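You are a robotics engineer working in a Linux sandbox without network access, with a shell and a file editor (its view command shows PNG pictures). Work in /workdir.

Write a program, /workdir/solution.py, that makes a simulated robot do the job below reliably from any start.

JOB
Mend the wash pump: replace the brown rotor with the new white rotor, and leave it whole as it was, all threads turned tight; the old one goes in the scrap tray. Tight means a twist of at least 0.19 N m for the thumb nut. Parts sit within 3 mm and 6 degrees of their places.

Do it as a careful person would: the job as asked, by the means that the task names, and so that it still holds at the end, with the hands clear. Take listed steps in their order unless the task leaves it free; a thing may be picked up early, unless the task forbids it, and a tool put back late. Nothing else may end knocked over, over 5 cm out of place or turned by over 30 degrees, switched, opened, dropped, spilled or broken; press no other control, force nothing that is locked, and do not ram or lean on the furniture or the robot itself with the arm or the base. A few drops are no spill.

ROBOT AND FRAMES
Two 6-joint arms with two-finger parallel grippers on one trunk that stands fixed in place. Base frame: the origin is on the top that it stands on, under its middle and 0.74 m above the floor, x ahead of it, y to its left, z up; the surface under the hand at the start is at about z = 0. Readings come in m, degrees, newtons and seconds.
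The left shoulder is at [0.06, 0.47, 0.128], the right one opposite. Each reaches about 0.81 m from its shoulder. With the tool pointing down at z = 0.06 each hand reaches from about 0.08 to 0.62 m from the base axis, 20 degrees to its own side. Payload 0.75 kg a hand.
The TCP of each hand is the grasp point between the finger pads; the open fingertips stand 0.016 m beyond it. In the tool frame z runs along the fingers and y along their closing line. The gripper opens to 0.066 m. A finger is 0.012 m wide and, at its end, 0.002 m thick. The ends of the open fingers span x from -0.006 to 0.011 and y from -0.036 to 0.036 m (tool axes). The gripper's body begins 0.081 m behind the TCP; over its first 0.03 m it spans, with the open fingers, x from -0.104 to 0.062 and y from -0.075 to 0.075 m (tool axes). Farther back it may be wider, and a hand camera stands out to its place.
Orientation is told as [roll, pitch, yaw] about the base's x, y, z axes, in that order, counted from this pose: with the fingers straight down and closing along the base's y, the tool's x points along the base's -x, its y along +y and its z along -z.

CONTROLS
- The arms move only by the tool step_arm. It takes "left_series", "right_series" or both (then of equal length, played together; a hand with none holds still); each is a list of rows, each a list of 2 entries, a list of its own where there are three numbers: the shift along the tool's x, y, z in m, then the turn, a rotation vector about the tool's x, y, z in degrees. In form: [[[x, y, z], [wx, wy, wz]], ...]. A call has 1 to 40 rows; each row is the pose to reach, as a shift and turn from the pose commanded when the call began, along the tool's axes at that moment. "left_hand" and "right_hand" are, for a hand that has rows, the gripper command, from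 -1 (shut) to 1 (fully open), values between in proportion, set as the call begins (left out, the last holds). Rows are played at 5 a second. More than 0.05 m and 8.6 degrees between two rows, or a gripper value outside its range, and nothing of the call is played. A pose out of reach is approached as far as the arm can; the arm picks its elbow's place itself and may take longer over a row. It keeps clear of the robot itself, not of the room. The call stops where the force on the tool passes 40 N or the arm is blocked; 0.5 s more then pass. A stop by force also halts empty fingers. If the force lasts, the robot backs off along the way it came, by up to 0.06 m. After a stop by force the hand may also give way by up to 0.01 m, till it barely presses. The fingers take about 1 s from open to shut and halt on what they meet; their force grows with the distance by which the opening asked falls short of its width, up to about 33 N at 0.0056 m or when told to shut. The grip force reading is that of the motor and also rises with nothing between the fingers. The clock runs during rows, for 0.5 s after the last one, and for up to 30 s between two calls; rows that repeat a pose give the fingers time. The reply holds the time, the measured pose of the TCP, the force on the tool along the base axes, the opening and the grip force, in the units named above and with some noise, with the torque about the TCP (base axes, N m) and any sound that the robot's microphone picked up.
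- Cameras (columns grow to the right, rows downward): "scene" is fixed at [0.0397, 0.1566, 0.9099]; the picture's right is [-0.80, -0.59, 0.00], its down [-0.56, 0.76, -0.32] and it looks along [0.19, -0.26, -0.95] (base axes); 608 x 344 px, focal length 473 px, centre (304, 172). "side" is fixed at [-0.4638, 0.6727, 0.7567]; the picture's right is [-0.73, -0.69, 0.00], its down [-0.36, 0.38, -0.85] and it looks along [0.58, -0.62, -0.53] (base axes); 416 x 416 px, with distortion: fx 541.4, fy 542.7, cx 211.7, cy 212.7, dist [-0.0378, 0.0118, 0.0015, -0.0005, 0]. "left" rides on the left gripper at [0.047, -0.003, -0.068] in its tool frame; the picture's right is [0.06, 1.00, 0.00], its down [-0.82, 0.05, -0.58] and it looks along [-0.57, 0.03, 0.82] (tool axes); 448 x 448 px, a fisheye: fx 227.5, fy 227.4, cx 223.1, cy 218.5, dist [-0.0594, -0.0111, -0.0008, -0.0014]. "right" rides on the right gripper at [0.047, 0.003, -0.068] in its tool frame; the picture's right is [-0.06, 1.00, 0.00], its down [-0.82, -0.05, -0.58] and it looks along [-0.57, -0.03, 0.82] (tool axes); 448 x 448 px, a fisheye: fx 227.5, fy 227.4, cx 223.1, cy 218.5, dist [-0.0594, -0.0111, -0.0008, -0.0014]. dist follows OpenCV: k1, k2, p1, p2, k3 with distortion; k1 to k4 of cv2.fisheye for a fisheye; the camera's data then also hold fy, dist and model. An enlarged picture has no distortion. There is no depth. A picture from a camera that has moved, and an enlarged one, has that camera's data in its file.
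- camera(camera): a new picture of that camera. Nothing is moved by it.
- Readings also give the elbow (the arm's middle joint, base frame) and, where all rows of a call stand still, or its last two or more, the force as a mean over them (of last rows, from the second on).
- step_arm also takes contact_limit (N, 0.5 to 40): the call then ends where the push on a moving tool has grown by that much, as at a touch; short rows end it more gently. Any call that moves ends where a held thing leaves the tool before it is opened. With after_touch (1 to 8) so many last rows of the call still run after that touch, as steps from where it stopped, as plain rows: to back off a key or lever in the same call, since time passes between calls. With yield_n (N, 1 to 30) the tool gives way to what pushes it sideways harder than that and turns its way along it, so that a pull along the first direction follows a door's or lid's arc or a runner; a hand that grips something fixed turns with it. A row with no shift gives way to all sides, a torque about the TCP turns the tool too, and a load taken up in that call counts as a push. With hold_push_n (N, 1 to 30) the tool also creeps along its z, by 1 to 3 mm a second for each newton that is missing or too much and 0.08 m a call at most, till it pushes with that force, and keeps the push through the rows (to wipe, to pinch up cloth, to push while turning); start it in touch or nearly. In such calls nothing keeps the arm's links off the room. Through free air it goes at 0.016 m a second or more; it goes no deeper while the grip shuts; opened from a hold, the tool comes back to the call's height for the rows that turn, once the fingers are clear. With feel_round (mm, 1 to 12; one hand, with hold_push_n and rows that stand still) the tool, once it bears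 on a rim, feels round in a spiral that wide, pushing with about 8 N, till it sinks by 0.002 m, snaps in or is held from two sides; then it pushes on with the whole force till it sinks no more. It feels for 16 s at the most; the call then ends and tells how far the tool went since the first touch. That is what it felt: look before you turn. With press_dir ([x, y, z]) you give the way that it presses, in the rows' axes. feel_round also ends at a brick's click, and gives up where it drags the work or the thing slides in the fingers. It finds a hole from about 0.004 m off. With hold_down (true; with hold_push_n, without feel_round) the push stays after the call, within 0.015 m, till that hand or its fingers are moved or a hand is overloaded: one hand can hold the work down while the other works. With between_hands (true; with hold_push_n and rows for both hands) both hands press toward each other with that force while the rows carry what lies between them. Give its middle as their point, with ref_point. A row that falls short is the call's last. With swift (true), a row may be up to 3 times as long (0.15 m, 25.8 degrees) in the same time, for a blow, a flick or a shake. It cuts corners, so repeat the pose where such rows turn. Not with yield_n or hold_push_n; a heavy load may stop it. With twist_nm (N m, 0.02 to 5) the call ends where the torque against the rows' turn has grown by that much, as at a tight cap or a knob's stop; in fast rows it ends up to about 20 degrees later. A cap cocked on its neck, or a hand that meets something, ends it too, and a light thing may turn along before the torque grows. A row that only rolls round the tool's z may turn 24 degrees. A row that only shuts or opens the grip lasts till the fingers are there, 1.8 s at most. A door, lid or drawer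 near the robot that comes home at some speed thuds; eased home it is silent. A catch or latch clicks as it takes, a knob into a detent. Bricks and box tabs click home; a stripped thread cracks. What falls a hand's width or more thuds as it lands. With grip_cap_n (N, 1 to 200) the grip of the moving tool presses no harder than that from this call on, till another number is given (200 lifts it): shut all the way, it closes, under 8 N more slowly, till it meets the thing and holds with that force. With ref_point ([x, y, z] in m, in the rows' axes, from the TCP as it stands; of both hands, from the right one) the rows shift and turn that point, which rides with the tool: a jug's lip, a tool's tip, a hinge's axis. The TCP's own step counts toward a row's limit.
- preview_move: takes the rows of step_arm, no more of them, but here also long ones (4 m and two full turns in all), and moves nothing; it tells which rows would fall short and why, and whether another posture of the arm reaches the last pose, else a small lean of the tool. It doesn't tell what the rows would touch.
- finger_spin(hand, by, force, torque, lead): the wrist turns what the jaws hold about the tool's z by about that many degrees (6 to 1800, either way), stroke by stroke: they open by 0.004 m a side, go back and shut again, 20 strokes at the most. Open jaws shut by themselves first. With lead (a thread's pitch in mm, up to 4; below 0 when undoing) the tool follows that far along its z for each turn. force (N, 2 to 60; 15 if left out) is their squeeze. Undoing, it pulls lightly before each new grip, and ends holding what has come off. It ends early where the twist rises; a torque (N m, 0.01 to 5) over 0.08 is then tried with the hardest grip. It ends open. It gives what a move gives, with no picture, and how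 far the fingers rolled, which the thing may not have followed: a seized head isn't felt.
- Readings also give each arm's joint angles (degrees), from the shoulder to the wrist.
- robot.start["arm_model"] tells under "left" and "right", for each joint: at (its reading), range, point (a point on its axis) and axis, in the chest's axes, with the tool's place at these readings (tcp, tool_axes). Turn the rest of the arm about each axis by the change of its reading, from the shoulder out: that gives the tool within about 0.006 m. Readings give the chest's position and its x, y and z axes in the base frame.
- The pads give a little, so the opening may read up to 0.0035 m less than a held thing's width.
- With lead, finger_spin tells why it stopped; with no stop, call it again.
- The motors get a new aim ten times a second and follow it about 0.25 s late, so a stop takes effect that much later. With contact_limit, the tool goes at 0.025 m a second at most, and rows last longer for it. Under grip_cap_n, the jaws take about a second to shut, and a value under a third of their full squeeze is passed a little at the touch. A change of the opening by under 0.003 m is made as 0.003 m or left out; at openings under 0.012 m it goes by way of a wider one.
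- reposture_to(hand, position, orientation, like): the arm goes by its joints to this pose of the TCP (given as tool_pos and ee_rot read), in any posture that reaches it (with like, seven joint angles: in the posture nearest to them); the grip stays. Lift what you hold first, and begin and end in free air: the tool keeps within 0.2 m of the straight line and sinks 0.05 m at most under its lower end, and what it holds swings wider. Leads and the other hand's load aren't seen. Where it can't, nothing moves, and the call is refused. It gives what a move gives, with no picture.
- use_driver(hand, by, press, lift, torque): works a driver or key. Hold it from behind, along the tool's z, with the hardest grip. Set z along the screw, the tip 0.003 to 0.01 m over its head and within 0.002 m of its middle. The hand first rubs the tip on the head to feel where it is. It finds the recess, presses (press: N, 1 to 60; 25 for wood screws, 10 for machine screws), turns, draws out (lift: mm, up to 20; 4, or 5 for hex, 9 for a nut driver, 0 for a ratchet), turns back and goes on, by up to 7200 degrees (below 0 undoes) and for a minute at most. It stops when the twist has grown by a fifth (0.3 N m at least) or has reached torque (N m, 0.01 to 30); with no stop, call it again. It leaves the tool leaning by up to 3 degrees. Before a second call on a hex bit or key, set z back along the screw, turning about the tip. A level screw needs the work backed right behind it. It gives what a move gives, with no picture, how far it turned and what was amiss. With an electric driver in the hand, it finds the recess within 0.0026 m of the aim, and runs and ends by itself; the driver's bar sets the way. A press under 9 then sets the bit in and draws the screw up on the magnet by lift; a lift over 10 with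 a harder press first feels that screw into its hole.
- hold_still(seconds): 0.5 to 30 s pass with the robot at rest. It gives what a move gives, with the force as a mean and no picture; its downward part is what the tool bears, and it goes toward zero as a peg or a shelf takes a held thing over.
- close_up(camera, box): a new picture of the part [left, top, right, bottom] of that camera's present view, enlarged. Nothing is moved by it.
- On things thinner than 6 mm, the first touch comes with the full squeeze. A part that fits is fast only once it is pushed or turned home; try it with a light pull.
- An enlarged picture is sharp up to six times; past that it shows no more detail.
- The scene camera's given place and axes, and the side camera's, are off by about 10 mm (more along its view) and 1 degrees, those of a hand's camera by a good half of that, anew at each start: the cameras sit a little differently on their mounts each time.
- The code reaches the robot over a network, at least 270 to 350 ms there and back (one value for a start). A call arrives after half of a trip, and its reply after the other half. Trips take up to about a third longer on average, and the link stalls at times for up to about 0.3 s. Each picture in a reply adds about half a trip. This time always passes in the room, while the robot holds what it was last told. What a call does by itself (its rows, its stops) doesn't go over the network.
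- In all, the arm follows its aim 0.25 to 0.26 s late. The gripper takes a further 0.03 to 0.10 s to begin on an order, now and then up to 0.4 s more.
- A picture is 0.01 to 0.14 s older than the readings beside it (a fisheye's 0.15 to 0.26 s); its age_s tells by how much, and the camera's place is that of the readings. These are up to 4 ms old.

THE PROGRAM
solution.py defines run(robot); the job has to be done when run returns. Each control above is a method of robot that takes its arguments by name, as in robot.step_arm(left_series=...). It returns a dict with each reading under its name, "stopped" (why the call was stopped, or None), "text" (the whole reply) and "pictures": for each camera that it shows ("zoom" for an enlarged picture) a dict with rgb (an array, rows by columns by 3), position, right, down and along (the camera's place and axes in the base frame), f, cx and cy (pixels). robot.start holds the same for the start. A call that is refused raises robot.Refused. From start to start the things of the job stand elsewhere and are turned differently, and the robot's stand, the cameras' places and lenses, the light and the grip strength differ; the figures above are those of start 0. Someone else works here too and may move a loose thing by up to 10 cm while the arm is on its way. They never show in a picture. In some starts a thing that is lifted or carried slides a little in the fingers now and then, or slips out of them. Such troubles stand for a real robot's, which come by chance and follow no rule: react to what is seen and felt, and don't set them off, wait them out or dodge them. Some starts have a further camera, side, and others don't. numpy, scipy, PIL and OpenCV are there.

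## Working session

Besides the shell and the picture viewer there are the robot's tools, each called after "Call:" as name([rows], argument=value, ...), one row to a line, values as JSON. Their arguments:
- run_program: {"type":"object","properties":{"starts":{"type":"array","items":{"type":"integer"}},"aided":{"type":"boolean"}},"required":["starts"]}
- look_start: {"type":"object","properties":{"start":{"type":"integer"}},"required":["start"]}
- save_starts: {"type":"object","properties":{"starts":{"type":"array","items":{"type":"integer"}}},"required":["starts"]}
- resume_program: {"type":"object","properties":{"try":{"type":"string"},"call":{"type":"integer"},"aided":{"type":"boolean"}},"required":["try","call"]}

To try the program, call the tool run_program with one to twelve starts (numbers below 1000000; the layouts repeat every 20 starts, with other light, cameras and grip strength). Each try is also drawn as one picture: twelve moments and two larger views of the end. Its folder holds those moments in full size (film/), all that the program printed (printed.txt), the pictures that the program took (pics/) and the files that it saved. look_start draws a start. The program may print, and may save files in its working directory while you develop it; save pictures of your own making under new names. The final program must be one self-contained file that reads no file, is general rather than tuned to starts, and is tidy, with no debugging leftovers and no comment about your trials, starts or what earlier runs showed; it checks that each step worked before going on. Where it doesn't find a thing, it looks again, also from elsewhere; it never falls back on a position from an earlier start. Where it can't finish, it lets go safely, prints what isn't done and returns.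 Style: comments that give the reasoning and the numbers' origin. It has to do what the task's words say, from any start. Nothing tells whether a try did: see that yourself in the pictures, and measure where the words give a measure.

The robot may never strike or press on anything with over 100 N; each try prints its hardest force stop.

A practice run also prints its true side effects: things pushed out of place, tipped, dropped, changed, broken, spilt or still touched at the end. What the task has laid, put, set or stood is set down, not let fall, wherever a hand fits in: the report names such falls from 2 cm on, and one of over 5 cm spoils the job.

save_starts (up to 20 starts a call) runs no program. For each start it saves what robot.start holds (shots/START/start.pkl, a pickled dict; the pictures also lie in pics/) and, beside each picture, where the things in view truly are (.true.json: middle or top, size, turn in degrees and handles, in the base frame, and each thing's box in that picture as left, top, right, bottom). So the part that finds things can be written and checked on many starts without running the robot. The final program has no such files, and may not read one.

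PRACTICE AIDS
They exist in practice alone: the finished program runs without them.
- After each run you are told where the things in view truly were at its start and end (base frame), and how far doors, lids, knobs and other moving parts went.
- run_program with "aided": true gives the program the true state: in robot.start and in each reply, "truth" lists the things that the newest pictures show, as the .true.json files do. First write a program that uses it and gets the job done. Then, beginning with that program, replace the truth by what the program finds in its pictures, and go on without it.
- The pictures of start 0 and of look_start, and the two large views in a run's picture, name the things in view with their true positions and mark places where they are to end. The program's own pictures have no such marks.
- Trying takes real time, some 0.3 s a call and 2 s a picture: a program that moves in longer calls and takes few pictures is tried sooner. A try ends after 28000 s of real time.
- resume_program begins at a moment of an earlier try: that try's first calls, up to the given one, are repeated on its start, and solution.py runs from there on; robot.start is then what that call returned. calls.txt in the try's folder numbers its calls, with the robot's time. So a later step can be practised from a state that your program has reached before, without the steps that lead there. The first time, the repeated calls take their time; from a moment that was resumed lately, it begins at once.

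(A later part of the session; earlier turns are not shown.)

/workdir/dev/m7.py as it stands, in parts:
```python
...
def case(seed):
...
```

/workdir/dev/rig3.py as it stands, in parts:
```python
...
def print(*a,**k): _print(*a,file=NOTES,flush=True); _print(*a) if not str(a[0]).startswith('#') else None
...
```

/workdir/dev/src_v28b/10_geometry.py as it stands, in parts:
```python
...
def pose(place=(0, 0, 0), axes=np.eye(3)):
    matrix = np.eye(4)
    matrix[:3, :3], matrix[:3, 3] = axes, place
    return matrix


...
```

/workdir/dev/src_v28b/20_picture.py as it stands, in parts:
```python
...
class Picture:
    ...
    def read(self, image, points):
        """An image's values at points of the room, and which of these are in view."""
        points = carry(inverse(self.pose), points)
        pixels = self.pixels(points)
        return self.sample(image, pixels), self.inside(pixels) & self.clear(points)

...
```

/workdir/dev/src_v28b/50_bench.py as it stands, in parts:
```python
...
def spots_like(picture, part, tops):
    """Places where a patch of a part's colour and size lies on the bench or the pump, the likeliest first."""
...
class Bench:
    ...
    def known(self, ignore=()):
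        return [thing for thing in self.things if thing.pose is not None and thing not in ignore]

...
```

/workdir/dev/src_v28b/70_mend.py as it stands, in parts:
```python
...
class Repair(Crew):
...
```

```bash
cd /workdir && cat src/10_geometry.py src/20_picture.py
```

```text
"""Mend the wash pump: change the brown rotor for the white one.

The pump is a stack on a fixed plate: motor, rotor, diffuser ring, housing, and two thumb nuts on the motor's
studs. As its leaflet tells, nuts, housing and ring come off and are stood on bare bench, the brown rotor goes
in the scrap tray, and the white rotor, ring, housing and nuts go back on.

The parts fit with little play, while the arms' readings are off by millimetres and degrees. So every pose is
measured by fitting a part's outline to an enlarged picture from the hand's camera, and the plate, which
cannot move, serves as the frame for all of them. Each step ends with a look at what it has done. A part that is
not where it should be is sought, picked up however it lies, and stood upright before the step is tried again.
"""

from contextlib import suppress
from functools import partial
from itertools import product

import cv2
import numpy as np
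from scipy.spatial.transform import Rotation

# ---------------------------------------------------------------------------
# Frames. Lengths are in mm and angles in degrees; a pose is a 4 x 4 matrix.
# ---------------------------------------------------------------------------

UP = np.array([0.0, 0.0, 1.0])
FINGERS_DOWN = np.diag([-1.0, 1.0, -1.0])   # the tool's axes at roll = pitch = yaw = 0


def turn(vector):
    return cv2.Rodrigues(np.radians(np.array(vector, float)))[0]


def turn_vector(matrix):
    return Rotation.from_matrix(matrix[:3, :3]).as_rotvec(degrees=True)


def pose(place=(0, 0, 0), axes=np.eye(3)):
    matrix = np.eye(4)
    matrix[:3, :3], matrix[:3, 3] = axes, place
    return matrix


def inverse(matrix):
    return pose(-matrix[:3, :3].T @ matrix[:3, 3], matrix[:3, :3].T)


def carry(matrix, points):
    return np.asarray(points, float) @ matrix[:3, :3].T + matrix[:3, 3]


def nudge(six):
    """The pose for a shift and a rotation vector."""
    return pose(six[:3], turn(six[3:]))


def six_of(matrix):
    return np.r_[matrix[:3, 3], turn_vector(matrix)]


def gap(target, actual):
    """The shift and the turn, in the outer frame's axes, that lead from one pose to another."""
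    return np.r_[target[:3, 3] - actual[:3, 3], turn_vector(target[:3, :3] @ actual[:3, :3].T)]


def bridged(matrix, six):
    return pose(matrix[:3, 3] + six[:3], turn(six[3:]) @ matrix[:3, :3])


def pointing_down(place, yaw=0.0):
    return pose(place, turn([0, 0, yaw]) @ FINGERS_DOWN)


def shifted(matrix, by):
    return pose(matrix[:3, 3] + by, matrix[:3, :3])


def upright(place, yaw=0.0):
    return pose(place, turn([0, 0, yaw]))


def yaw_of(matrix):
    """The yaw of a part or of a tool that points down; both have y level."""
    return np.degrees(np.arctan2(-matrix[0, 1], matrix[1, 1]))


def tilt_of(matrix):
    """How far a part's axis is from upright; 180 less the slant of a tool."""
    return np.degrees(np.arccos(np.clip(matrix[2, 2], -1, 1)))


def unit(vectors):
    vectors = np.asarray(vectors, float)
    return vectors / (np.linalg.norm(vectors, axis=-1, keepdims=True) + 1e-12)


def length(vector):
    return float(np.linalg.norm(vector))


def swing(start, end):
    """The shortest rotation that takes one direction to another."""
    axis = np.cross(start, end)
    return turn(unit(axis) * np.degrees(np.arctan2(length(axis), np.dot(start, end))))


# ---------------------------------------------------------------------------
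# Pictures, and fitting a known outline to their edges.
# ---------------------------------------------------------------------------

TIP = 15.0   # how far the fingers' ends stand beyond the TCP, as the hand's camera shows them

# Each edge is sought in the mix of red, green and blue that shows it best.
LIGHT, YELLOW, RED, BLUE = range(4)
MIXES = np.array([[1 / 3, 1 / 3, 1 / 3], [0.5, 0.5, -1], [1, -1, 0], [-1, 0, 1]], np.float32)


def bench_grey(rgb):
    """The colour of the grey bench, which fills much of any wide picture."""
    pixels = rgb[::3, ::3].reshape(-1, 3).astype(float)
    top = pixels.max(1)
    grey = pixels[(top > 60) & (top - pixels.min(1) < 0.2 * top)]
    return np.median(grey, axis=0) if len(grey) > 50 else np.full(3, 120.0)


class Picture:
    """A picture in units of the bench's grey, with its lens."""

    def __init__(self, data, grey):
        self.rgb = (data["rgb"] / grey).astype(np.float32)
        self.mixes = self.rgb @ MIXES.T
        self.size = np.array(self.rgb.shape[1::-1])
        self.told = pose(1000 * np.asarray(data["position"]),
                         turn(turn_vector(np.stack([data[k] for k in ("right", "down", "along")], 1))))
        self.focal = np.array([data["f"], data.get("fy", data["f"])])
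        self.centre = np.array([data["cx"], data["cy"]]) - 0.5   # pixel centres lie at halves
        self.fisheye = data["dist"] if data.get("model") == "fisheye" else None
        self.pose = self.told   # where the camera truly was, as far as that is known
        self.hand = None        # for a hand's camera: its pose in the tool's frame, and the opening

    def bend(self, angle):
        k = self.fisheye
        return angle * (1 + k[0] * angle ** 2 + k[1] * angle ** 4 + k[2] * angle ** 6 + k[3] * angle ** 8)

    def pixels(self, points):
        """Where points in the camera's frame appear."""
        points = np.asarray(points, float)
        if self.fisheye is None:
            flat = points[..., :2] / np.maximum(points[..., 2:], 1e-3)
        else:
            out = np.linalg.norm(points[..., :2], axis=-1, keepdims=True) + 1e-9
            angle = np.arctan2(out, points[..., 2:])
            flat = points[..., :2] / out * np.where(angle < 1.3, self.bend(angle), 9.0)   # far out it would fold back
        return flat * self.focal + self.centre

    def rays(self, pixels):
        """The directions, in the camera's frame, that pixels look along."""
        flat = (np.asarray(pixels, float) - self.centre) / self.focal
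        if self.fisheye is None:
            return unit(np.concatenate([flat, np.ones_like(flat[..., :1])], -1))
        angles = np.linspace(0, 1.3, 200)
        angle = np.interp(np.linalg.norm(flat, axis=-1, keepdims=True), self.bend(angles), angles)
        return np.concatenate([unit(flat) * np.sin(angle), np.cos(angle)], -1)

    def inside(self, pixels, border=2):
        within = ((pixels >= border) & (pixels <= self.size - 1 - border)).all(-1)
        if self.fisheye is not None:   # its picture is round, and the rim's edge is no edge of a thing
            within &= np.linalg.norm(pixels - self.centre, axis=-1) < self.size[0] / 2 - border
        return within

    def sample(self, image, pixels):
        grid = pixels.reshape(len(pixels), -1, 2).astype(np.float32)
        values = cv2.remap(image, grid[..., 0], grid[..., 1], cv2.INTER_LINEAR, borderMode=cv2.BORDER_REPLICATE)
        return values.reshape(pixels.shape[:-1] + image.shape[2:])

    def read(self, image, points):
        """An image's values at points of the room, and which of these are in view."""
        points = carry(inverse(self.pose), points)
        pixels = self.pixels(points)
        return self.sample(image, pixels), self.inside(pixels) & self.clear(points)

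    def clear(self, rays):
        """Which rays pass well over the fingertips or between them."""
        if self.hand is None:
            return np.ones(rays.shape[:-1], bool)
        mount, width = self.hand
        rays = rays @ mount[:3, :3].T
        x, y, _ = np.moveaxis(mount[:3, 3] + rays * (TIP - mount[2, 3]) / np.maximum(rays[..., 2:], 1e-3), -1, 0)
        return (rays[..., 2] > 0) & ((x > 12) | (np.abs(y) < width / 2 - 5))

    def tint(self, name):
        """1 where the picture has a colour, else 0. Hues are taken relative to brightness."""
        light, _, red, blue = np.moveaxis(cv2.GaussianBlur(self.mixes, (0, 0), 0.6), -1, 0)
        warm, red = -blue / (light + 0.03), red / (light + 0.03)
        if name == "white":
            return self.bright(light, np.abs(warm) < 0.3)
        return {"yellow": (warm > 0.7) & (red < 0.6 * warm),    # brass, the label and the tray: warm 1.2
                "red": (red > 0.45) & (red > 0.6 * warm),       # the motor's coil: red 0.8
                "tan": (warm > 0.3) & (warm < 0.9) & (red < 0.6 * warm),
                "blue": warm < -0.35,
                "black": (light < 0.45) & (np.abs(warm) < 0.4),
                "grey": (light > 0.5) & (light < 1.3) & (np.abs(warm) < 0.2) & (np.abs(red) < 0.12)
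                }[name].astype(np.float32)

    def bright(self, light, hueless):
        """The new rotor's white is 1.5 times the bench around it, which is unevenly lit.

        Dark things do not count as bench. The gaps between the impeller's vanes are filled.
        """
        window = 2 * int(np.clip(55 * self.focal[0] / self.pose[2, 3], 10, 127)) + 1   # some 110 mm of the bench
        lit = np.float32(light > 0.5)
        mean = cv2.blur(light * lit, (window, window)) / (cv2.blur(lit, (window, window)) + 1e-3)
        bench = cv2.medianBlur(np.clip(100 * np.where(lit, light, mean), 0, 255).astype(np.uint8), window) / 100
        gaps = cv2.getStructuringElement(cv2.MORPH_ELLIPSE, (window // 8 | 1,) * 2)
        return cv2.morphologyEx(np.float32(hueless & (light > np.maximum(1.1, 1.22 * bench))), cv2.MORPH_CLOSE, gaps)


# An outline is an array with a row for each edge point: its place, the edge's
# direction, the direction to the side where the mix is higher, the mix, the
# least step that counts as an edge, and 1 if either side may be the higher.

def edge_rows(points, along, higher, mix, step, either=False):
    rows = np.zeros((len(points), 12))
    rows[:, :3], rows[:, 3:6], rows[:, 6:9], rows[:, 9:] = points, along, higher, (mix, step, either)
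    return rows


def line(start, end, higher, mix=LIGHT, step=0.1, either=False, spacing=2.0):
    start, end = np.array(start, float), np.array(end, float)
    count = max(2, int(length(end - start) / spacing))
    points = start + np.outer((np.arange(count) + 0.5) / count, end - start)
    return edge_rows(points, unit(end - start), higher, mix, step, either)


def circle(centre, radius, inner, mix=LIGHT, step=0.1, count=60, toward=None, span=90):
    """A level circle. inner is +1 where its inside is higher, -1 where lower, 0 if not known.

    With toward, only the arc within span degrees of that direction is given.
    """
    angles = np.arange(count) * 2 * np.pi / count
    out = np.stack([np.cos(angles), np.sin(angles), 0 * angles], 1)
    if toward is not None:
        out = out[out[:, :2] @ unit(toward[:2]) >= np.cos(np.radians(span))]
    return edge_rows(centre + radius * out, np.cross(UP, out), -out * (inner or 1), mix, step, inner == 0)


def flanks(start, end, radius, eye, inner, mix=LIGHT, step=0.1):
    """The two sides of a rod as the eye sees them."""
    start, end = np.array(start, float), np.array(end, float)
    axis = unit(end - start)
    to_eye = eye - start - axis * (axis @ (eye - start))
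    rows = [np.zeros((0, 12))]
    for side in (-1, 1) if length(to_eye) > 1.3 * radius else ():
        out = turn(axis * side * np.degrees(np.arccos(radius / length(to_eye)))) @ unit(to_eye)
        rows.append(line(start + radius * out, end + radius * out, -out * (inner or 1), mix, step, inner == 0, 1.5))
    return np.vstack(rows)


def drum(radius, low, high, eye, inner, mix=LIGHT, step=0.1, y=0.0):
    """The silhouette of an upright cylinder: the far rim of a face that shows, else its near rim."""
    to_eye = eye - (0, y, 0)
    wall = np.degrees(np.arccos(min(1.0, radius / (length(to_eye[:2]) + 1e-6))))
    rows = [flanks((0, y, low), (0, y, high), radius, eye, inner, mix, step)]
    for z, shows in ((low, eye[2] < low), (high, eye[2] > high)):
        rows.append(circle((0, y, z), radius, inner, mix, step, int(20 + 2.5 * radius),
                           -to_eye if shows else to_eye, 180 - wall if shows else wall))
    return np.vstack(rows)


def hidden(points, eye, solids, beyond=False):
    """Which points lie behind solids, or with beyond, in front of them.

    Solids are upright slabs with round ends: (x0, y0, x1, y1, radius, low, high).
    """
    covered = np.zeros(len(points), bool)
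    ray = points - eye if beyond else eye - points
    rise = np.where(np.abs(ray[:, 2]) < 1e-6, 1e-6, ray[:, 2])
    for x0, y0, x1, y1, radius, low, high in solids:
        ends = np.clip((np.array([[low], [high]]) - points[:, 2]) / rise, 0, 1)
        shares = np.linspace(ends[0], ends[1], 16)
        flat = points[:, :2] + shares[..., None] * ray[:, :2] - (x0, y0)
        spine = np.array([x1 - x0, y1 - y0], float)
        flat = flat - np.clip(flat @ spine / (spine @ spine + 1e-9), 0, 1)[..., None] * spine
        covered |= (np.linalg.norm(flat, axis=-1).min(0) < radius) & (np.abs(ends[1] - ends[0]) > 1e-4)
    return covered


def distances(points, solids):
    """How far points lie outside solids."""
    least = np.full(len(points), np.inf)
    for x0, y0, x1, y1, radius, low, high in solids:
        flat, spine = points[:, :2] - (x0, y0), np.array([x1 - x0, y1 - y0], float)
        flat = flat - np.clip(flat @ spine / (spine @ spine + 1e-9), 0, 1)[:, None] * spine
        outside = np.stack([np.linalg.norm(flat, axis=1) - radius, np.maximum(low - points[:, 2], points[:, 2] - high)])
        least = np.minimum(least, np.linalg.norm(np.maximum(outside, 0), axis=0) + np.minimum(outside.max(0), 0))
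    return least


def in_picture(picture, rows, view):
    """Pixels of an outline under the pose view, and the normals toward the higher side."""
    points = carry(view, rows[:, :3])
    pixels = picture.pixels(points)
    along = unit(picture.pixels(points + 0.1 * rows[:, 3:6] @ view[:3, :3].T) - pixels)
    higher = picture.pixels(points + 0.1 * rows[:, 6:9] @ view[:3, :3].T) - pixels
    normals = along[:, ::-1] * (1, -1)
    return pixels, normals * np.sign((normals * higher).sum(1))[:, None]


def best_shift(picture, rows, view, reach):
    """The shift in the picture, within reach pixels, that lays most of an outline on edges."""
    pixels, normals = in_picture(picture, rows, view)
    smooth = cv2.GaussianBlur(picture.mixes, (0, 0), 1.5)
    slopes = [cv2.Sobel(smooth, cv2.CV_32F, *order, ksize=3, scale=0.5) for order in ((1, 0), (0, 1))]
    steps = np.arange(-reach, reach + 1, 2 if reach > 12 else 1)
    shifts = np.stack(np.meshgrid(steps, steps), -1).reshape(-1, 2)
    votes = np.zeros(len(shifts))
    for pixel, normal, (mix, step, either) in zip(pixels, normals, rows[:, 9:]):
        at = np.rint(pixel + shifts).astype(int)
        seen = picture.inside(at)
        x, y = at[seen].T
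        rise = normal[0] * slopes[0][y, x, int(mix)] + normal[1] * slopes[1][y, x, int(mix)]
        beside = np.abs(normal[1] * slopes[0][y, x, int(mix)] - normal[0] * slopes[1][y, x, int(mix)])
        votes[seen] += np.clip(((np.abs(rise) if either else rise) - 1.5 * beside) / (2 * step), 0, 1)
    votes *= 1 - 0.1 * (shifts ** 2).sum(1) / reach ** 2   # of two like places, the nearer
    return shifts[np.argmax(votes)]


def nearest_edges(picture, rows, pixels, normals, spread):
    """How far along each normal the edge lies, and whether there is one."""
    offsets = np.arange(-2.5 * spread - 2, 2.5 * spread + 2.01, 0.5)
    along = normals[:, ::-1] * (1, -1)
    grid = pixels[:, None] + offsets[:, None] * normals[:, None]
    values = sum(picture.sample(picture.mixes, grid + k * along[:, None]) for k in (-1, 0, 1)) / 3
    values = np.take_along_axis(values, rows[:, 9].astype(int)[:, None, None], 2)[..., 0]
    rises = (values[:, 6:] + values[:, 5:-1] - values[:, 1:-5] - values[:, :-6]) / 2
    rises = np.where(rows[:, 11:] > 0, np.abs(rises), rises) / rows[:, 10:11]
    before, here, after = rises[:, :-2], rises[:, 1:-1], rises[:, 2:]
    offsets = offsets[4:-4]
    worth = np.where((here >= before) & (here > after) & (here > 1), np.sqrt(np.abs(here)), 0)
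    best = np.argmax(worth * np.exp(-0.5 * (offsets / spread) ** 2), 1)
    pick = np.arange(len(rows)), best
    vertex = 0.5 * (before[pick] - after[pick]) / np.minimum(before[pick] - 2 * here[pick] + after[pick], -1e-6)
    return offsets[best] + 0.5 * np.clip(vertex, -1, 1), worth[pick] > 0


class Fit:
    """The pose of a known outline in the camera's frame.

    outline(view) gives the edge points that can be seen under that pose. slack
    tells how far off the guess may be (shift and turn in the part's own axes,
    one standard deviation). The guess is first moved bodily by up to reach
    pixels, then drawn to ever nearer edges by robust least squares. The true
    edges may stray from the outline by rough millimetres, as a knurl does.
    count and share tell how many of the points have found their edge.
    """

    def __init__(self, picture, outline, guess, slack, reach, rough):
        self.view, self.share, self.count = guess, 0.0, 0
        stray = max(1.0, rough * picture.focal[0] / length(guess[:3, 3]))
        spreads = [max(spread, 1.5 * stray - 0.5) for spread in (6, 4, 3, 2, 1.5, 1, 1)]   # pixels
        prior, state = np.diag(1 / np.square(slack)), np.zeros(6)
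        for spread in ([None, 8] if reach else []) + spreads:
            rows = outline(self.view)
            pixels, normals = in_picture(picture, rows, self.view)
            seen = picture.inside(pixels, 3)
            if seen.sum() < 8:
                self.share = 0.0
                return
            rows, pixels, normals = rows[seen], pixels[seen], normals[seen]
            if spread is None:
                gaps, found = normals @ best_shift(picture, rows, self.view, reach), np.ones(len(rows), bool)
            else:
                gaps, found = nearest_edges(picture, rows, pixels, normals, spread)
            targets = pixels + gaps[:, None] * normals

            def misses(six):
                return ((picture.pixels(carry(guess @ nudge(six), rows[:, :3])) - targets) * normals).sum(1)

            for _ in range(4):
                miss = misses(state)
                slope = np.stack([(misses(state + 1e-3 * e) - miss) / 1e-3 for e in np.eye(6)], 1)
                # Neighbouring points share their errors, so each counts as good to about a pixel.
                weight = found / (1 + (miss / (0.5 * (spread or 99))) ** 2) / (spread or 3) ** 2
                normal = slope.T @ (weight[:, None] * slope) + prior
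                state = state - np.linalg.solve(normal, slope.T @ (weight * miss) + prior @ state)
            matched = found & (np.abs(misses(state)) < 1.2 * stray)
            self.view, self.covariance = guess @ nudge(state), np.linalg.inv(normal)
            self.count, self.share = int(matched.sum()), float(matched.mean())


def best_fit(picture, outline, guess, slack, reach=0, depths=(0,), rough=0.1):
    """A fit that is sought farther afield, and from nearer and farther guesses, while too few edges match."""
    best = Fit(picture, outline, guess, slack, 0, rough)
    for depth in depths:
        if best.share < 0.8 and (reach or depth):
            fit = Fit(picture, outline, shifted(guess, depth * unit(guess[:3, 3])), slack, reach, rough)
            best = fit if fit.share > best.share else best
    return best
```

```bash
cd /workdir && cat src/30_parts.py
```

```text
# ---------------------------------------------------------------------------
# The fingers and the pump's parts, as measured from enlarged pictures.
# ---------------------------------------------------------------------------

PAD_MIDDLE = 3.0   # how far the middle of the pads lies from the wrist's axis, along the tool's x


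def finger_outline(width):
    """The end of each finger and the two edges that run back from it, in the tool's frame."""
    rows = []
    for side in (-1, 1):
        y = side * width / 2
        rows += [line((-1, y, TIP), (7.3, y, TIP), (0, -side, 0), spacing=0.6),
                 line((-2.2, y + 0.1 * side, TIP - 1), (-9.7, y + 2.13 * side, TIP - 22), (0, -side, 0), spacing=1),
                 line((8.33, y + 2.38 * side, TIP - 1), (12.55, y + 11.35 * side, TIP - 22), (1, 0, 0), spacing=1)]
    return np.vstack(rows)


def behind_fingers(points, width):
    """Which points, in the tool's frame with the eye's place first, the fingers hide."""
    eye, points = points[0], points[1:]
    covered = np.zeros(len(points), bool)
    for z in np.arange(TIP + 0.5, -45, -2.0):
        back = TIP - z
        x, y, _ = (eye + (points - eye) * ((z - eye[2]) / np.maximum(points[:, 2:] - eye[2], 1e-3))).T
        covered |= ((points[:, 2] > z) & (x > -3 - 0.36 * back) & (x < 9.3 + 0.2 * back)
                    & (np.abs(y) > width / 2 - 0.8 + 0.1 * back) & (np.abs(y) < width / 2 + 3.2 + 0.45 * back))
    return covered


def lowest_tip(tool, width):
    return carry(tool, hand_points(width)[:18])[:, 2].min()


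def hand_points(width):
    """Points all over the fingers, the camera and the gripper's body, in the tool's frame."""
    points = []
    for back in np.arange(0, 96, 6):
        inner, outer = width / 2 + 0.1 * back, min(width / 2 + 2.5 + 0.43 * back, 75)
        points += [(x, side * y, TIP - back) for side in (-1, 1) for y in (inner, (inner + outer) / 2, outer)
                   for x in np.linspace(-2 - 0.36 * back, 8.3 + 0.2 * back, 3)]
    points += [(x, y, z) for x in (32, 47, 64) for y in (-15, 0, 15) for z in (-60, -72)]
    points += [(x, y, -81) for x in np.linspace(-104, 62, 15) for y in np.linspace(-75, 75, 13)]
    points += [(x, y, z) for x in np.linspace(-104, 70, 6) for y in np.linspace(-75, 75, 6) for z in (-111, -150)]
    return np.array(points)


def hand_margins(points):
    """Only the fingers' shape is known exactly, so the camera and the body count as 8 larger."""
    return np.where(points[:, 2] < -55, 8.0, 0.0)


class Thing:
    """Something with known edges and a known bulk, and the pose at which it was last seen."""

    solids = []
    rough = 0.1      # how far its true edges stray from the outline
    lost_at = None   # while its pose is unknown: where it was last

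    def __init__(self, name, pose=None):
        self.name, self.pose = name, pose

    def unhidden(self, rows, eye, beyond=False):
        """The edges that the thing itself does not hide; with beyond, those that do not have it behind them."""
        cores = [(*spine, radius - 0.8, low + 0.8, high - 0.8) for *spine, radius, low, high in self.solids]
        return rows[~hidden(rows[:, :3], eye, cores, beyond)]

    def outline(self, eye):
        """The edges that show from a place in the thing's own frame."""
        return self.unhidden(self.edges(eye), eye)

    def refined(self, picture, view):
        """A fitted pose with what the outline cannot tell put right."""
        return view

    @property
    def span(self):
        """How far it reaches from its axis."""
        return max(max(np.hypot(x0, y0), np.hypot(x1, y1)) + radius for x0, y0, x1, y1, radius, _, _ in self.solids)

    def skin(self, margin=0.0):
        """Points round the rims of the solids, 64 for each."""
        round_about = circle((0, 0, 0), 1, 1, count=16)[:, :3]
        return np.vstack([(x, y, z) + (radius + margin) * round_about
                          for x0, y0, x1, y1, radius, low, high in self.solids
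                          for x, y in ((x0, y0), (x1, y1)) for z in (low, high)])


class Mast(Thing):
    """The robot's trunk: a round foot, and a pole that leans back by 17 degrees."""

    solids = ([(0, 0, 0, 0, 50, 0, 60), (0, 0, 0, 0, 38, 60, 100)]
              + [(27 - 0.3 * z, 0, 9 - 0.3 * z, 0, 22, z, z + 60) for z in range(100, 700, 60)])


class Foot(Thing):
    """An arm's foot plate, the space over it that the robot keeps its hands out of, and the box behind it."""

    solids = [(0, 0, 0, 0, 106, 0, 20), (0, 0, 0, 0, 113, 20, 70), (-100, 0, -150, 0, 65, 0, 45)]


class Leaflet(Thing):
    """An A3 board that leans back by 27 degrees. The origin is in the middle of its foot, x away from the robot."""

    # Only the fixed camera measures it, so these steps stand 15 proud of it, except at its foot, where parts may roll.
    solids = [(x, -205, x, 205, 20, 0, min(2 * x + 10, 280)) for x in range(19, 200, 14)]


class Plate(Thing):
    """The fixed plate with its cradle. The origin is on the bench under the rotor, x toward the outlet."""

    solids = ([(-66, y, 66, y, 9, 0, 8) for y in np.linspace(-66, 66, 12)]
              + [(-28, y, 28, y, 9, 0, 26) for y in (-36, 36)])

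    def outline(self, eye):
        """The yellow label, the four screws and the black cradle."""
        rows = [line((-73.2, -50, 8), (-73.2, 50, 8), (1, 0, 0), YELLOW, 0.25),
                line((-61.1, -50, 8), (-61.1, 50, 8), (-1, 0, 0), YELLOW, 0.25)]
        for side in (-1, 1):
            rows.append(line((-72, 50 * side, 8), (-63, 50 * side, 8), (0, -side, 0), YELLOW, 0.25, spacing=1))
            z = 8 if side * eye[1] > 44.6 else 26   # the foot of a wall that faces the eye, else its top
            rows.append(line((-36, 44.6 * side, z), (36, 44.6 * side, z), (0, side, 0), LIGHT, 0.15))
            for end in (-1, 1):
                rows.append(circle((66 * end, 66 * side, 8.5), 4.05, -1, LIGHT, 0.08, 24))
                z = 8 if end * eye[0] > 36.6 else 26
                x = 36.6 * end
                rows.append(line((x, 32 * side, z), (x, 44 * side, z), (end, 0, 0), LIGHT, 0.15, spacing=1))
        return np.vstack(rows)


STUDS = (52.0, -52.0)   # their y on the motor


class Motor(Thing):
    """The motor, which lies loose in the cradle with about 0.6 mm of play. Its frame is like the plate's."""

    solids = ([(0, 0, 0, 0, 31, 44, 58), (0, -52, 0, 52, 10, 52, 58), (0, 0, 0, 0, 18.2, 58, 63),
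               (-40, -10, -40, 10, 10.5, 12, 42), (-25, -10, -25, 10, 10.5, 12, 42), (-60, -7, -60, 7, 4, 28, 32)]
              + [(0, y, 0, y, 3, 58, 102) for y in STUDS])

    def edges(self, eye):
        """The red seal, the sides of the red coil, and the studs."""
        rows = [circle((0, 0, 58), 27.63, 1, RED, 0.1, 70), circle((0, 0, 58), 24.97, -1, RED, 0.1, 70)]
        for y in (20.7, -20.7):
            if np.sign(y) * eye[1] < 17:
                rows.append(line((-46, y, 38.6), (-26, y, 38.6), (0, -np.sign(y), 0), RED, 0.1, spacing=1))
        rows += [flanks((0, y, 60), (0, y, 90), 2.85, eye, 0, LIGHT, 0.04) for y in STUDS]
        return np.vstack(rows)


class Part(Thing):
    """A part that comes off. Its frame has the origin in its foot and z up its axis.

    radius and height are those of the round body that the fingers take, waist is
    where their tips go, seat is the foot's height in the pump, and entry tells how
    far above its seat the part first meets what guides it. tints colour its
    solids in turn. It is sought by the first, which is centred at the height heart.
    spare_grips are other ways to take it when it has fallen: a point, the width
    there, and whether the fingers close along the axis instead of across it.
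    """

    rests = (0, 90, 180)   # the tilts at which it can lie on a flat top
    symmetry = 0           # the least spin after which it looks the same; 0 for any
    stud = 0.0             # the y of its seat on the motor
    grip = None            # while it is held: its pose in the tool's frame

    @property
    def girth(self):
        return 2 * self.radius

    @property
    def middle(self):
        return carry(self.pose, (0, 0, self.height / 2))

    @property
    def top(self):
        return np.r_[self.middle[:2], carry(self.pose, self.skin())[:, 2].max()]

    @property
    def stands(self):
        return tilt_of(self.pose) < 10

    @property
    def level(self):
        """Its pose without the few degrees of tilt that a fit leaves on a part that stands."""
        return upright(self.middle - self.height / 2 * UP, yaw_of(self.pose)) if self.stands else self.pose

    @property
    def lean(self):
        """While it is held: the angle between its axis and the fingers."""
        return 180 - tilt_of(self.grip)

    def colours(self, picture):
        return np.max([picture.tint(name) for name in self.tints], 0)

    def lose(self):
        self.lost_at, self.pose = self.middle, None

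    def hold(self, lean, spin, point=None, endwise=False):
        """The tool's pose in the part's frame, leaning about the line along which the fingers close.

        From the side, the tips must pass well beyond the axis, and the pads' middle must lie on it.
        """
        axes = turn([0, 0, spin]) @ turn([0, -lean, 0]) @ FINGERS_DOWN @ turn([0, 0, 90 * endwise])
        sideways = np.sin(np.radians(lean)) ** 2
        return pose(point or (0, 0, self.waist + 3), axes) @ pose((-PAD_MIDDLE * sideways, 0, 3 + 3 * sideways - TIP))

    def landing(self, slant):
        """Its pose on the bench, over the origin, as upright as a hand that slants by so much can hold it."""
        axes = turn(unit(np.cross(UP, self.grip[2, :3])) * max(0.0, self.lean - slant))
        return pose(np.r_[-axes[:2, 2] * self.height / 2, -(self.skin() @ axes[2]).min()], axes)

    def distinct(self, poses, count):
        """The numbers of the first few poses that differ by more than 20 degrees in a way that shows."""
        axes, kept = [0, 2] if self.symmetry == 360 else [2], []
        for number, candidate in enumerate(poses):
            if len(kept) < count and all(np.abs(candidate - poses[k])[:3, axes].max() > 0.35 for k in kept):
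                kept.append(number)
        return kept

    def tipped(self, start, height, angles):
        """A pose tipped to eight sides, about the point of its axis at a height."""
        pivot, sides = pose(height * UP), circle((0, 0, 0), 1, 1, count=8)[:, :3]
        return [bridged(start @ pivot, np.r_[0, 0, 0, angle * side]) @ inverse(pivot)
                for angle in angles for side in sides]

    def attitudes(self):
        """Every way it might lie, some 15 degrees apart."""
        spins = range(0, 360, 20) if self.symmetry == 360 else [0]
        return [turn([0, 0, yaw]) @ turn([tilt, 0, 0]) @ turn([0, 0, spin])
                for tilt in range(0, 181, 15) for spin in spins
                for yaw in np.linspace(0, 360, max(1, round(24 * np.sin(np.radians(tilt)))), endpoint=False)]


class Nut(Part):
    tints, heart = ["yellow"], 8
    radius, height, waist, seat, entry = 12.2, 14, 5.5, 96, 6
    solids = [(0, 0, 0, 0, 12.2, 4, 14), (0, 0, 0, 0, 7, 0, 4)]
    spare_grips = [((0, 0, 7), 14, True)]
    rough = 0.35

    def __init__(self, name, stud):
        super().__init__(name)
        self.stud, self.twist = stud, 0.0

    def edges(self, eye):
        """The knurl and the boss under it against the background, the bore, and from below the boss's rim."""
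        body = np.vstack([drum(12.2, 4.3, 13.7, eye, 1, YELLOW, 0.12), drum(7, 0.2, 4, eye, 1, YELLOW, 0.12)])
        rows = [self.unhidden(body, eye, beyond=True)]
        if abs(eye[2] - 7) > 0.3 * length(eye):
            rows.append(circle((0, 0, 14 * (eye[2] > 0)), 3.2, -1, LIGHT, 0.03, 30))
        if eye[2] < -0.6 * length(eye):
            rows.append(drum(7, 0, 3, eye, 0, LIGHT, 0.03))
        return np.vstack(rows)


class Ring(Part):
    tints, heart = ["blue"], 12.5
    radius, height, waist, seat, entry = 23.0, 25, 14, 58, 20
    solids = [(0, 0, 0, 0, 23, 0, 25)]
    spare_grips = [((0, 0, 12.5), 25, True)]
    symmetry = 60

    def edges(self, eye):
        rows = [drum(22.95, 0.2, 24.5, eye, 1, BLUE, 0.1)]
        if eye[2] > 25:
            rows.append(circle((0, 0, 25), 8.85, -1, BLUE, 0.1, 50, eye, 100))
        elif eye[2] < 0:
            rows.append(circle((0, 0, 0), 19, -1, LIGHT, 0.05, 80, eye, 100))
        return np.vstack(rows)

    def refined(self, picture, view):
        """The spin, from the six dark windows in its wall; they are 19 degrees wide."""
        eye = inverse(view)[:3, 3]
        if length(eye[:2]) < 35:
            return view
        angles = np.degrees(np.arctan2(eye[1], eye[0])) + np.arange(-45, 45.1, 0.5)
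        wall = np.array([[turn([0, 0, angle]) @ (23, 0, z) for z in (11, 13.5, 16)] for angle in angles])
        shade = picture.sample(picture.mixes, picture.pixels(carry(view, wall)))[..., LIGHT].mean(1)
        rise = np.gradient(cv2.GaussianBlur(shade, (0, 0), 1.5).ravel())
        spins = np.arange(-30, 30, 0.5)
        off = (angles - spins[:, None]) % 60 - 30   # from the nearest window's middle
        votes = (np.exp(-(off - 9.5) ** 2 / 2) - np.exp(-(off + 9.5) ** 2 / 2)) @ rise
        return view @ upright((0, 0, 0), spins[np.argmax(votes)])


class Rotor(Part):
    heart, rests = 38, (0, 75, 180)
    radius, height, waist, seat, entry = 17.0, 46, 37, 32, 31
    solids = [(0, 0, 0, 0, 17, 32, 46), (0, 0, 0, 0, 9.5, 0, 28)]
    spare_grips = [((0, 0, 19), 19, False), ((0, 0, 7), 19, False), ((0, 0, 23), 46, True)]
    rough = 0.25

    def __init__(self, name, *tints):
        super().__init__(name)
        self.tints = tints

    def edges(self, eye):
        """The stem, the rims of the impeller, which is open at the side, and its eye."""
        if "white" in self.tints:
            stem, rim = (-1, LIGHT, 0.08), (1, LIGHT, 0.04)
        else:   # the brown one is as light as the bench, and shows by its hue alone
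            stem, rim = (0, BLUE, 0.05), (0, YELLOW, 0.04)
        rows = [drum(9.5, 0.3, 27.5, eye, *stem)]
        for z, shows in ((45.8, eye[2] > 46), (32.2, eye[2] < 32)):
            rows.append(circle((0, 0, z), 17, *rim, 64, -eye if shows else eye, 110 if shows else 60))
        if eye[2] > 46:
            rows.append(circle((0, 0, 45.8), 7.4, -1, LIGHT, 0.08, 44, eye, 120))
        return np.vstack(rows)


class Housing(Part):
    tints, heart, rests = ["black"], 20, (0, 90, 120, 135, 180)
    radius, height, waist, seat, entry = 14.6, 56, 41, 58, 44
    solids = [(0, 0, 0, 0, 28.75, 0, 32), (0, 0, 0, 0, 14.9, 32, 56), (0, -52, 0, 52, 2, 0, 30),
              (20, -8.7, 52, -8.7, 9, 8, 25)] + [(0, y, 0, y, 8, 0, 32) for y in STUDS]
    spare_grips = [((0, 0, 51), 29.2, False), ((0, 0, 16), 57.5, False)] + [((0, y, 16), 16, False) for y in STUDS]
    symmetry = 360

    def edges(self, eye):
        rows = np.vstack([drum(28.75, 0, 32, eye, -1, LIGHT, 0.04), drum(14.85, 33, 55.5, eye, -1, LIGHT, 0.04),
                          flanks((30, -8.7, 16.5), (52, -8.7, 16.5), 8.9, eye, -1, LIGHT, 0.04)]
                         + [drum(8, 0, 31.8, eye, -1, LIGHT, 0.04, y) for y in STUDS])
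        return self.unhidden(rows, eye, beyond=True)   # black on black shows no edge

    def refined(self, picture, view):
        """Only the outlet tells which way round it is, and that has few edges: so look on which side it is black."""
        outlet, black = list(product((34, 39, 44, 49), (-12.7, -4.7), (12.5, 20.5))), picture.tint("black")
        views = [view, view @ upright((0, 0, 0), 180)]
        readings = [picture.read(black, carry(picture.pose @ each, outlet)) for each in views]
        here, opposite = (np.mean((1 - dark) * seen) for dark, seen in readings)   # the shares that are not black
        return views[int(here > opposite + 0.4)]
```

```bash
for f in /tmp/m11.txt /tmp/m10b.txt /tmp/m0.txt /tmp/m7.txt; do echo $f; grep -c " ok " $f; grep -v " ok " $f | cut -c1-170 | head -40; done
```

```text
/tmp/m11.txt
38
      !! hit tray park>set_down -5.9
      !! hit bench park>set_down -6.5
      !! hit bench park>set_down -4.9
9 FAIL cpu 313 2 DROP second thumb nut [157. 405.   7.] tilt 180 top out 90 r 117 ['slide True', ('l', 24, 134), 'slide False', ('l', 24, 0), 'slide False', 'slide False'
      32 set second thumb nut [191. 383.   7.] 180 -> 180
      62 set second thumb nut [152.  80.  12.] 95 -> 90
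      102 set first thumb nut [152. 176.   7.] 0 -> 0
      118 >> there is no room to take the second thumb nut; trying again
      132 >> there is no room to take the second thumb nut; trying again
      146 STOP there is no room to take the second thumb nut
      !! hit bench park>set_down -5.6
      !! hit bench park>set_down -5.6
      !! hit bench park>set_down>release -5.6
      !! hit bench park>set_down -4.7
33 FAIL cpu 20 2 DROP second thumb nut [ 113. -371.   12.] tilt 90 top out 175 r 112 ['slide False', 'slide False', 'slide False']
      20 >> there is no room to take the second thumb nut; trying again
      32 >> there is no room to take the second thumb nut; trying again
      44 STOP there is no room to take the second thumb nut
      !! hit bench park>set_down -5.7
/tmp/m10b.txt
39
3 FAIL cpu 47 2 DROP brown rotor [93. 86. 15.] 75 by white rotor ['slide True']
      36 set brown rotor [111.  50.  15.] 75 -> 75
      63 >> the brown rotor is nowhere to be seen; trying again
      87 >> the brown rotor is nowhere to be seen; trying again
      111 STOP the brown rotor is nowhere to be seen
      !! hit bench park>set_down -6.1
      !! hit bench park>set_down>release -5.1
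      !! hit motor take>straddle>travel -5.3
      !! hit motor take>straddle -9.3
      !! hit white rotor take>lift -5.6
      !! hit mast take>straddle -6.9
      !! hit second thumb nut take>straddle -6.3
      !! hit white rotor take>straddle -4.9
      !! hit white rotor take>grasp -6.7
      !! hit mast take>lift -7.3
      !! hit second thumb nut take>lift -4.5
      !! hit white rotor take>lift -6.4
      !! hit white rotor take>lift -5.3
      !! hit white rotor take>straddle>travel -4.5
      !! hit white rotor take>grasp -5.8
      !! hit white rotor take>lift -6.9
      !! hit bench park>set_down>release -5.6
/tmp/m0.txt
0
/tmp/m7.txt
1
      36 set housing [104. 192.  29.] 87 -> 90
      65 set housing [312. 320.  28.] 35 -> 0
```

```bash
cd /workdir && sed -n 128,175p dev/mock.py | cut -c1-260; cat dev/m10.py | cut -c1-260
```

```text
Arm.picture=_picture
def _sight(self,arm,thing,slack,reach=25,depths=(0,)):
    W.calls+=1; t=W.parts.get(thing.name)
    if t is None: return True
    if length(t.middle-thing.middle)>15 or t.pose[:3,2]@thing.pose[:3,2]<0.9: return False
    thing.pose=t.pose.copy(); return True
Crew.sight=_sight
def _see_plate(self,arm,guess=None): W.calls+=1; arm.learnt=True; return True
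Crew.see_plate=_see_plate
def _scene(self): self.leaflet.pose=W.leaflet.pose; return [NS(pose=pose((40,150,910)))]
Crew.scene_pictures=_scene
best_fit=lambda *a,**k:NS(share=1,view=a[2])
find_pump=lambda p:W.plate.pose
find_tray=lambda p:W.tray.pose[:3,3]+4*UP if length((p.pose-W.tray.pose)[:2,3])<0.8*p.pose[2,3] else None
def _survey(self,picture):
    eye=picture.pose[:3,3]; seen=np.linalg.norm(GRID-eye,axis=-1)<1.45*eye[2]; plain=~W.truemap()
    shown=~self.hides(GRID[seen],eye,margin=5)
    self.bare[seen],self.clutter[seen]=shown&plain[seen],shown&~plain[seen]
    self.heights=30.0*cv2.morphologyEx(self.clutter.astype(np.uint8),cv2.MORPH_OPEN,np.ones((2,2),np.uint8))
Bench.survey=_survey
def spots_like(picture,part,tops):
    c=carry(W.parts[part.name].pose,part.heart*UP); c[2]=part.heart
    return c[None] if length((picture.pose[:3,3]-c)[:2])<(0.9 if picture.pose[2,3]>250 else 1.5)*picture.pose[2,3] else np.zeros((0,3))
likely_poses=lambda picture,part,spot,sup:[W.parts[part.name].pose]
def _judge(self,arm,picture,part,guesses):
    t=W.parts[part.name]; return [NS(pose=t.pose.copy(),share=float(length((g-t.pose)[:3,3])<12),colour=1,worth=1 if length((g-t.pose)[:3,3])<12 else -9,count=50) for g in guesses]
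Repair.judge=_judge
import functools
_hp=hand_points; _hpc=functools.lru_cache(None)(_hp); hand_points=lambda w:_hpc(round(w))
WIGGLE=WIGGLE[-8:]*0
Arm.tool_at=lambda s,q,e=None:s.chain.solve(q)[0]
_af=Chain.angles_for
Chain.angles_for=lambda s,t,q,f=None:_af(s,t,q)
_hid=hidden
def hidden(points,eye,solids,beyond=False):
    out=np.zeros(len(points),bool); ray=points[:,:2]-eye[:2]; n=(ray**2).sum(1)+1e-9
    for so in solids:
        c=np.array([so[0]+so[2],so[1]+so[3]])/2; R=np.hypot(so[2]-so[0],so[3]-so[1])/2+so[4]
        t=np.clip(ray@(c-eye[:2])/n,np.clip((eye[2]-so[6])/(eye[2]-points[:,2]+1e-9),0,1),1); k=(((eye[:2]+t[:,None]*ray-c)**2).sum(1)<R*R)&~out
        if k.any(): out[k]=_hid(points[k],eye,[so])
    return out
def one(a):
    global W
    W=World(*a); t=time.process_time(); out=io.StringIO()
    class O:
        def write(s,x): x.strip() and W.say('>>',x)
    with contextlib.redirect_stdout(O()):
        try: run(W)
# a fallen part that rolls up against another loose part
exec(open('/workdir/dev/m7.py').read().rsplit('if __name__',1)[0])
def fall(s,p):
    s.drops+=1; others=[q for q in s.parts.values() if q is not p and q.pose[2,3]<2]
    for k in range(500):
        q=others[s.rng.integers(len(others))]; way=turn([0,0,s.rng.uniform(0,360)])[0]
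        s.rest(p,(q.middle-75*way)[:2],s.rng.choice(p.rests[1:]),s.rng.uniform(0,360))
        if s.free(p): break
    for k in range(60):
        old=p.pose; p.pose=shifted(old,2*way)
        if not s.free(p): p.pose=old; break
    s.say('DROP',p.name,p.middle.round(),round(tilt_of(p.pose)),'by',q.name)
World.fall=fall
_nb=Repair.neighbour
def nb(s,part,spared): o=_nb(s,part,spared); W.say('>> neighbour',o.name); return o
Repair.neighbour=nb
if __name__=='__main__':
    A=sys.argv[1:]; L=range(*map(int,A[0].split(':'))) if ':' in A[0] else [int(x) for x in A]; V=len(L)<3
    for r in Pool(2).imap(case,L): print(r,end='',flush=True)
```

```bash
cd /workdir; cat /tmp/m0.txt | cut -c1-150; export OMP_NUM_THREADS=1; cat > /tmp/d3.py <<'E'
exec(open('/workdir/dev/m10.py').read().rsplit('if __name__',1)[0])
_sp=Repair.spots
def sp(s,p,part):
    r=_sp(s,p,part)
    if part.name=='brown rotor': W.say('>> spots',p.pose[:3,3].round(),r.round(),spots_like(p,part,0).round(),[(t.name,t.pose[:3,3].round()) for t in s.bench.known([part]) if type(t) is type(part)])
    return r
Repair.spots=sp
V=True
print(case(3))
E
python /tmp/d3.py | cut -c1-220 | head -40
```

```text
== (0, 200, 0.0) ok calls 460 cpu 30
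== (1, 201, 0.0) ok calls 462 cpu 28
== (2, 202, 0.0) ok calls 459 cpu 31
== (3, 203, 0.0) ok calls 462 cpu 31
== (4, 204, 0.0) ok calls 455 cpu 32
== (5, 205, 0.0) ok calls 459 cpu 44
== (6, 206, 0.0) ok calls 461 cpu 33
== (7, 207, 0.0) ok calls 466 cpu 45
== (8, 208, 0.0) ok calls 458 cpu 34
== (9, 209, 0.0) ok calls 471 cpu 37
== (10, 210, 0.0) ok calls 467 cpu 47
== (11, 211, 0.0) ok calls 459 cpu 34
== (12, 212, 0.0) ok calls 461 cpu 35
== (13, 213, 0.0) ok calls 457 cpu 33
== (14, 214, 0.0) ok calls 461 cpu 43
== (15, 215, 0.0) ok calls 458 cpu 37
== (16, 216, 0.0) ok calls 469 cpu 56
== (17, 217, 0.0) ok calls 460 cpu 50
== (18, 218, 0.0) ok calls 457 cpu 37
== (19, 219, 0.0) ok calls 457 cpu 50
3 FAIL cpu 57 2 DROP brown rotor [93. 86. 15.] 75 by white rotor ['slide True']
      11 >> spots [202.  20. 330.] [[79. 81. 38.]] [[79. 81. 38.]] [('white rotor', array([95., 59.,  0.]))]
      16 >> spots [105.  58. 198.] [[79. 81. 38.]] [[79. 81. 38.]] [('white rotor', array([95., 59.,  0.]))]
      36 set brown rotor [111.  50.  15.] 75 -> 75
      44 >> spots [109.  38. 330.] [] [[97. 46. 38.]] [('white rotor', array([95., 59.,  0.]))]
      46 >> spots [ 40. 150. 910.] [] [[97. 46. 38.]] [('white rotor', array([95., 59.,  0.]))]
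      49 >> spots [250. 200. 330.] [] [[97. 46. 38.]] [('white rotor', array([95., 59.,  0.]))]
      52 >> spots [ 250. -200.  330.] [] [[97. 46. 38.]] [('white rotor', array([95., 59.,  0.]))]
      55 >> spots [280.  20. 330.] [] [[97. 46. 38.]] [('white rotor', array([95., 59.,  0.]))]
      57 >> spots [ 80. 230. 330.] [] [[97. 46. 38.]] [('white rotor', array([95., 59.,  0.]))]
      60 >> spots [  80. -230.  330.] [] [[97. 46. 38.]] [('white rotor', array([95., 59.,  0.]))]
      63 >> spots [350. 400. 330.] [] [] [('white rotor', array([95., 59.,  0.]))]
      63 >> the brown rotor is nowhere to be seen; trying again
      68 >> spots [109.  38. 330.] [] [[97. 46. 38.]] [('white rotor', array([95., 59.,  0.]))]
      70 >> spots [ 40. 150. 910.] [] [[97. 46. 38.]] [('white rotor', array([95., 59.,  0.]))]
      73 >> spots [250. 200. 330.] [] [[97. 46. 38.]] [('white rotor', array([95., 59.,  0.]))]
      76 >> spots [ 250. -200.  330.] [] [[97. 46. 38.]] [('white rotor', array([95., 59.,  0.]))]
      79 >> spots [280.  20. 330.] [] [[97. 46. 38.]] [('white rotor', array([95., 59.,  0.]))]
      81 >> spots [ 80. 230. 330.] [] [[97. 46. 38.]] [('white rotor', array([95., 59.,  0.]))]
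      84 >> spots [  80. -230.  330.] [] [[97. 46. 38.]] [('white rotor', array([95., 59.,  0.]))]
      87 >> spots [350. 400. 330.] [] [] [('white rotor', array([95., 59.,  0.]))]
      87 >> the brown rotor is nowhere to be seen; trying again
      92 >> spots [109.  38. 330.] [] [[97. 46. 38.]] [('white rotor', array([95., 59.,  0.]))]
      94 >> spots [ 40. 150. 910.] [] [[97. 46. 38.]] [('white rotor', array([95., 59.,  0.]))]
      97 >> spots [250. 200. 330.] [] [[97. 46. 38.]] [('white rotor', array([95., 59.,  0.]))]
      100 >> spots [ 250. -200.  330.] [] [[97. 46. 38.]] [('white rotor', array([95., 59.,  0.]))]
      103 >> spots [280.  20. 330.] [] [[97. 46. 38.]] [('white rotor', array([95., 59.,  0.]))]
      105 >> spots [ 80. 230. 330.] [] [[97. 46. 38.]] [('white rotor', array([95., 59.,  0.]))]
      108 >> spots [  80. -230.  330.] [] [[97. 46. 38.]] [('white rotor', array([95., 59.,  0.]))]
      111 >> spots [350. 400. 330.] [] [] [('white rotor', array([95., 59.,  0.]))]
      111 STOP the brown rotor is nowhere to be seen
```

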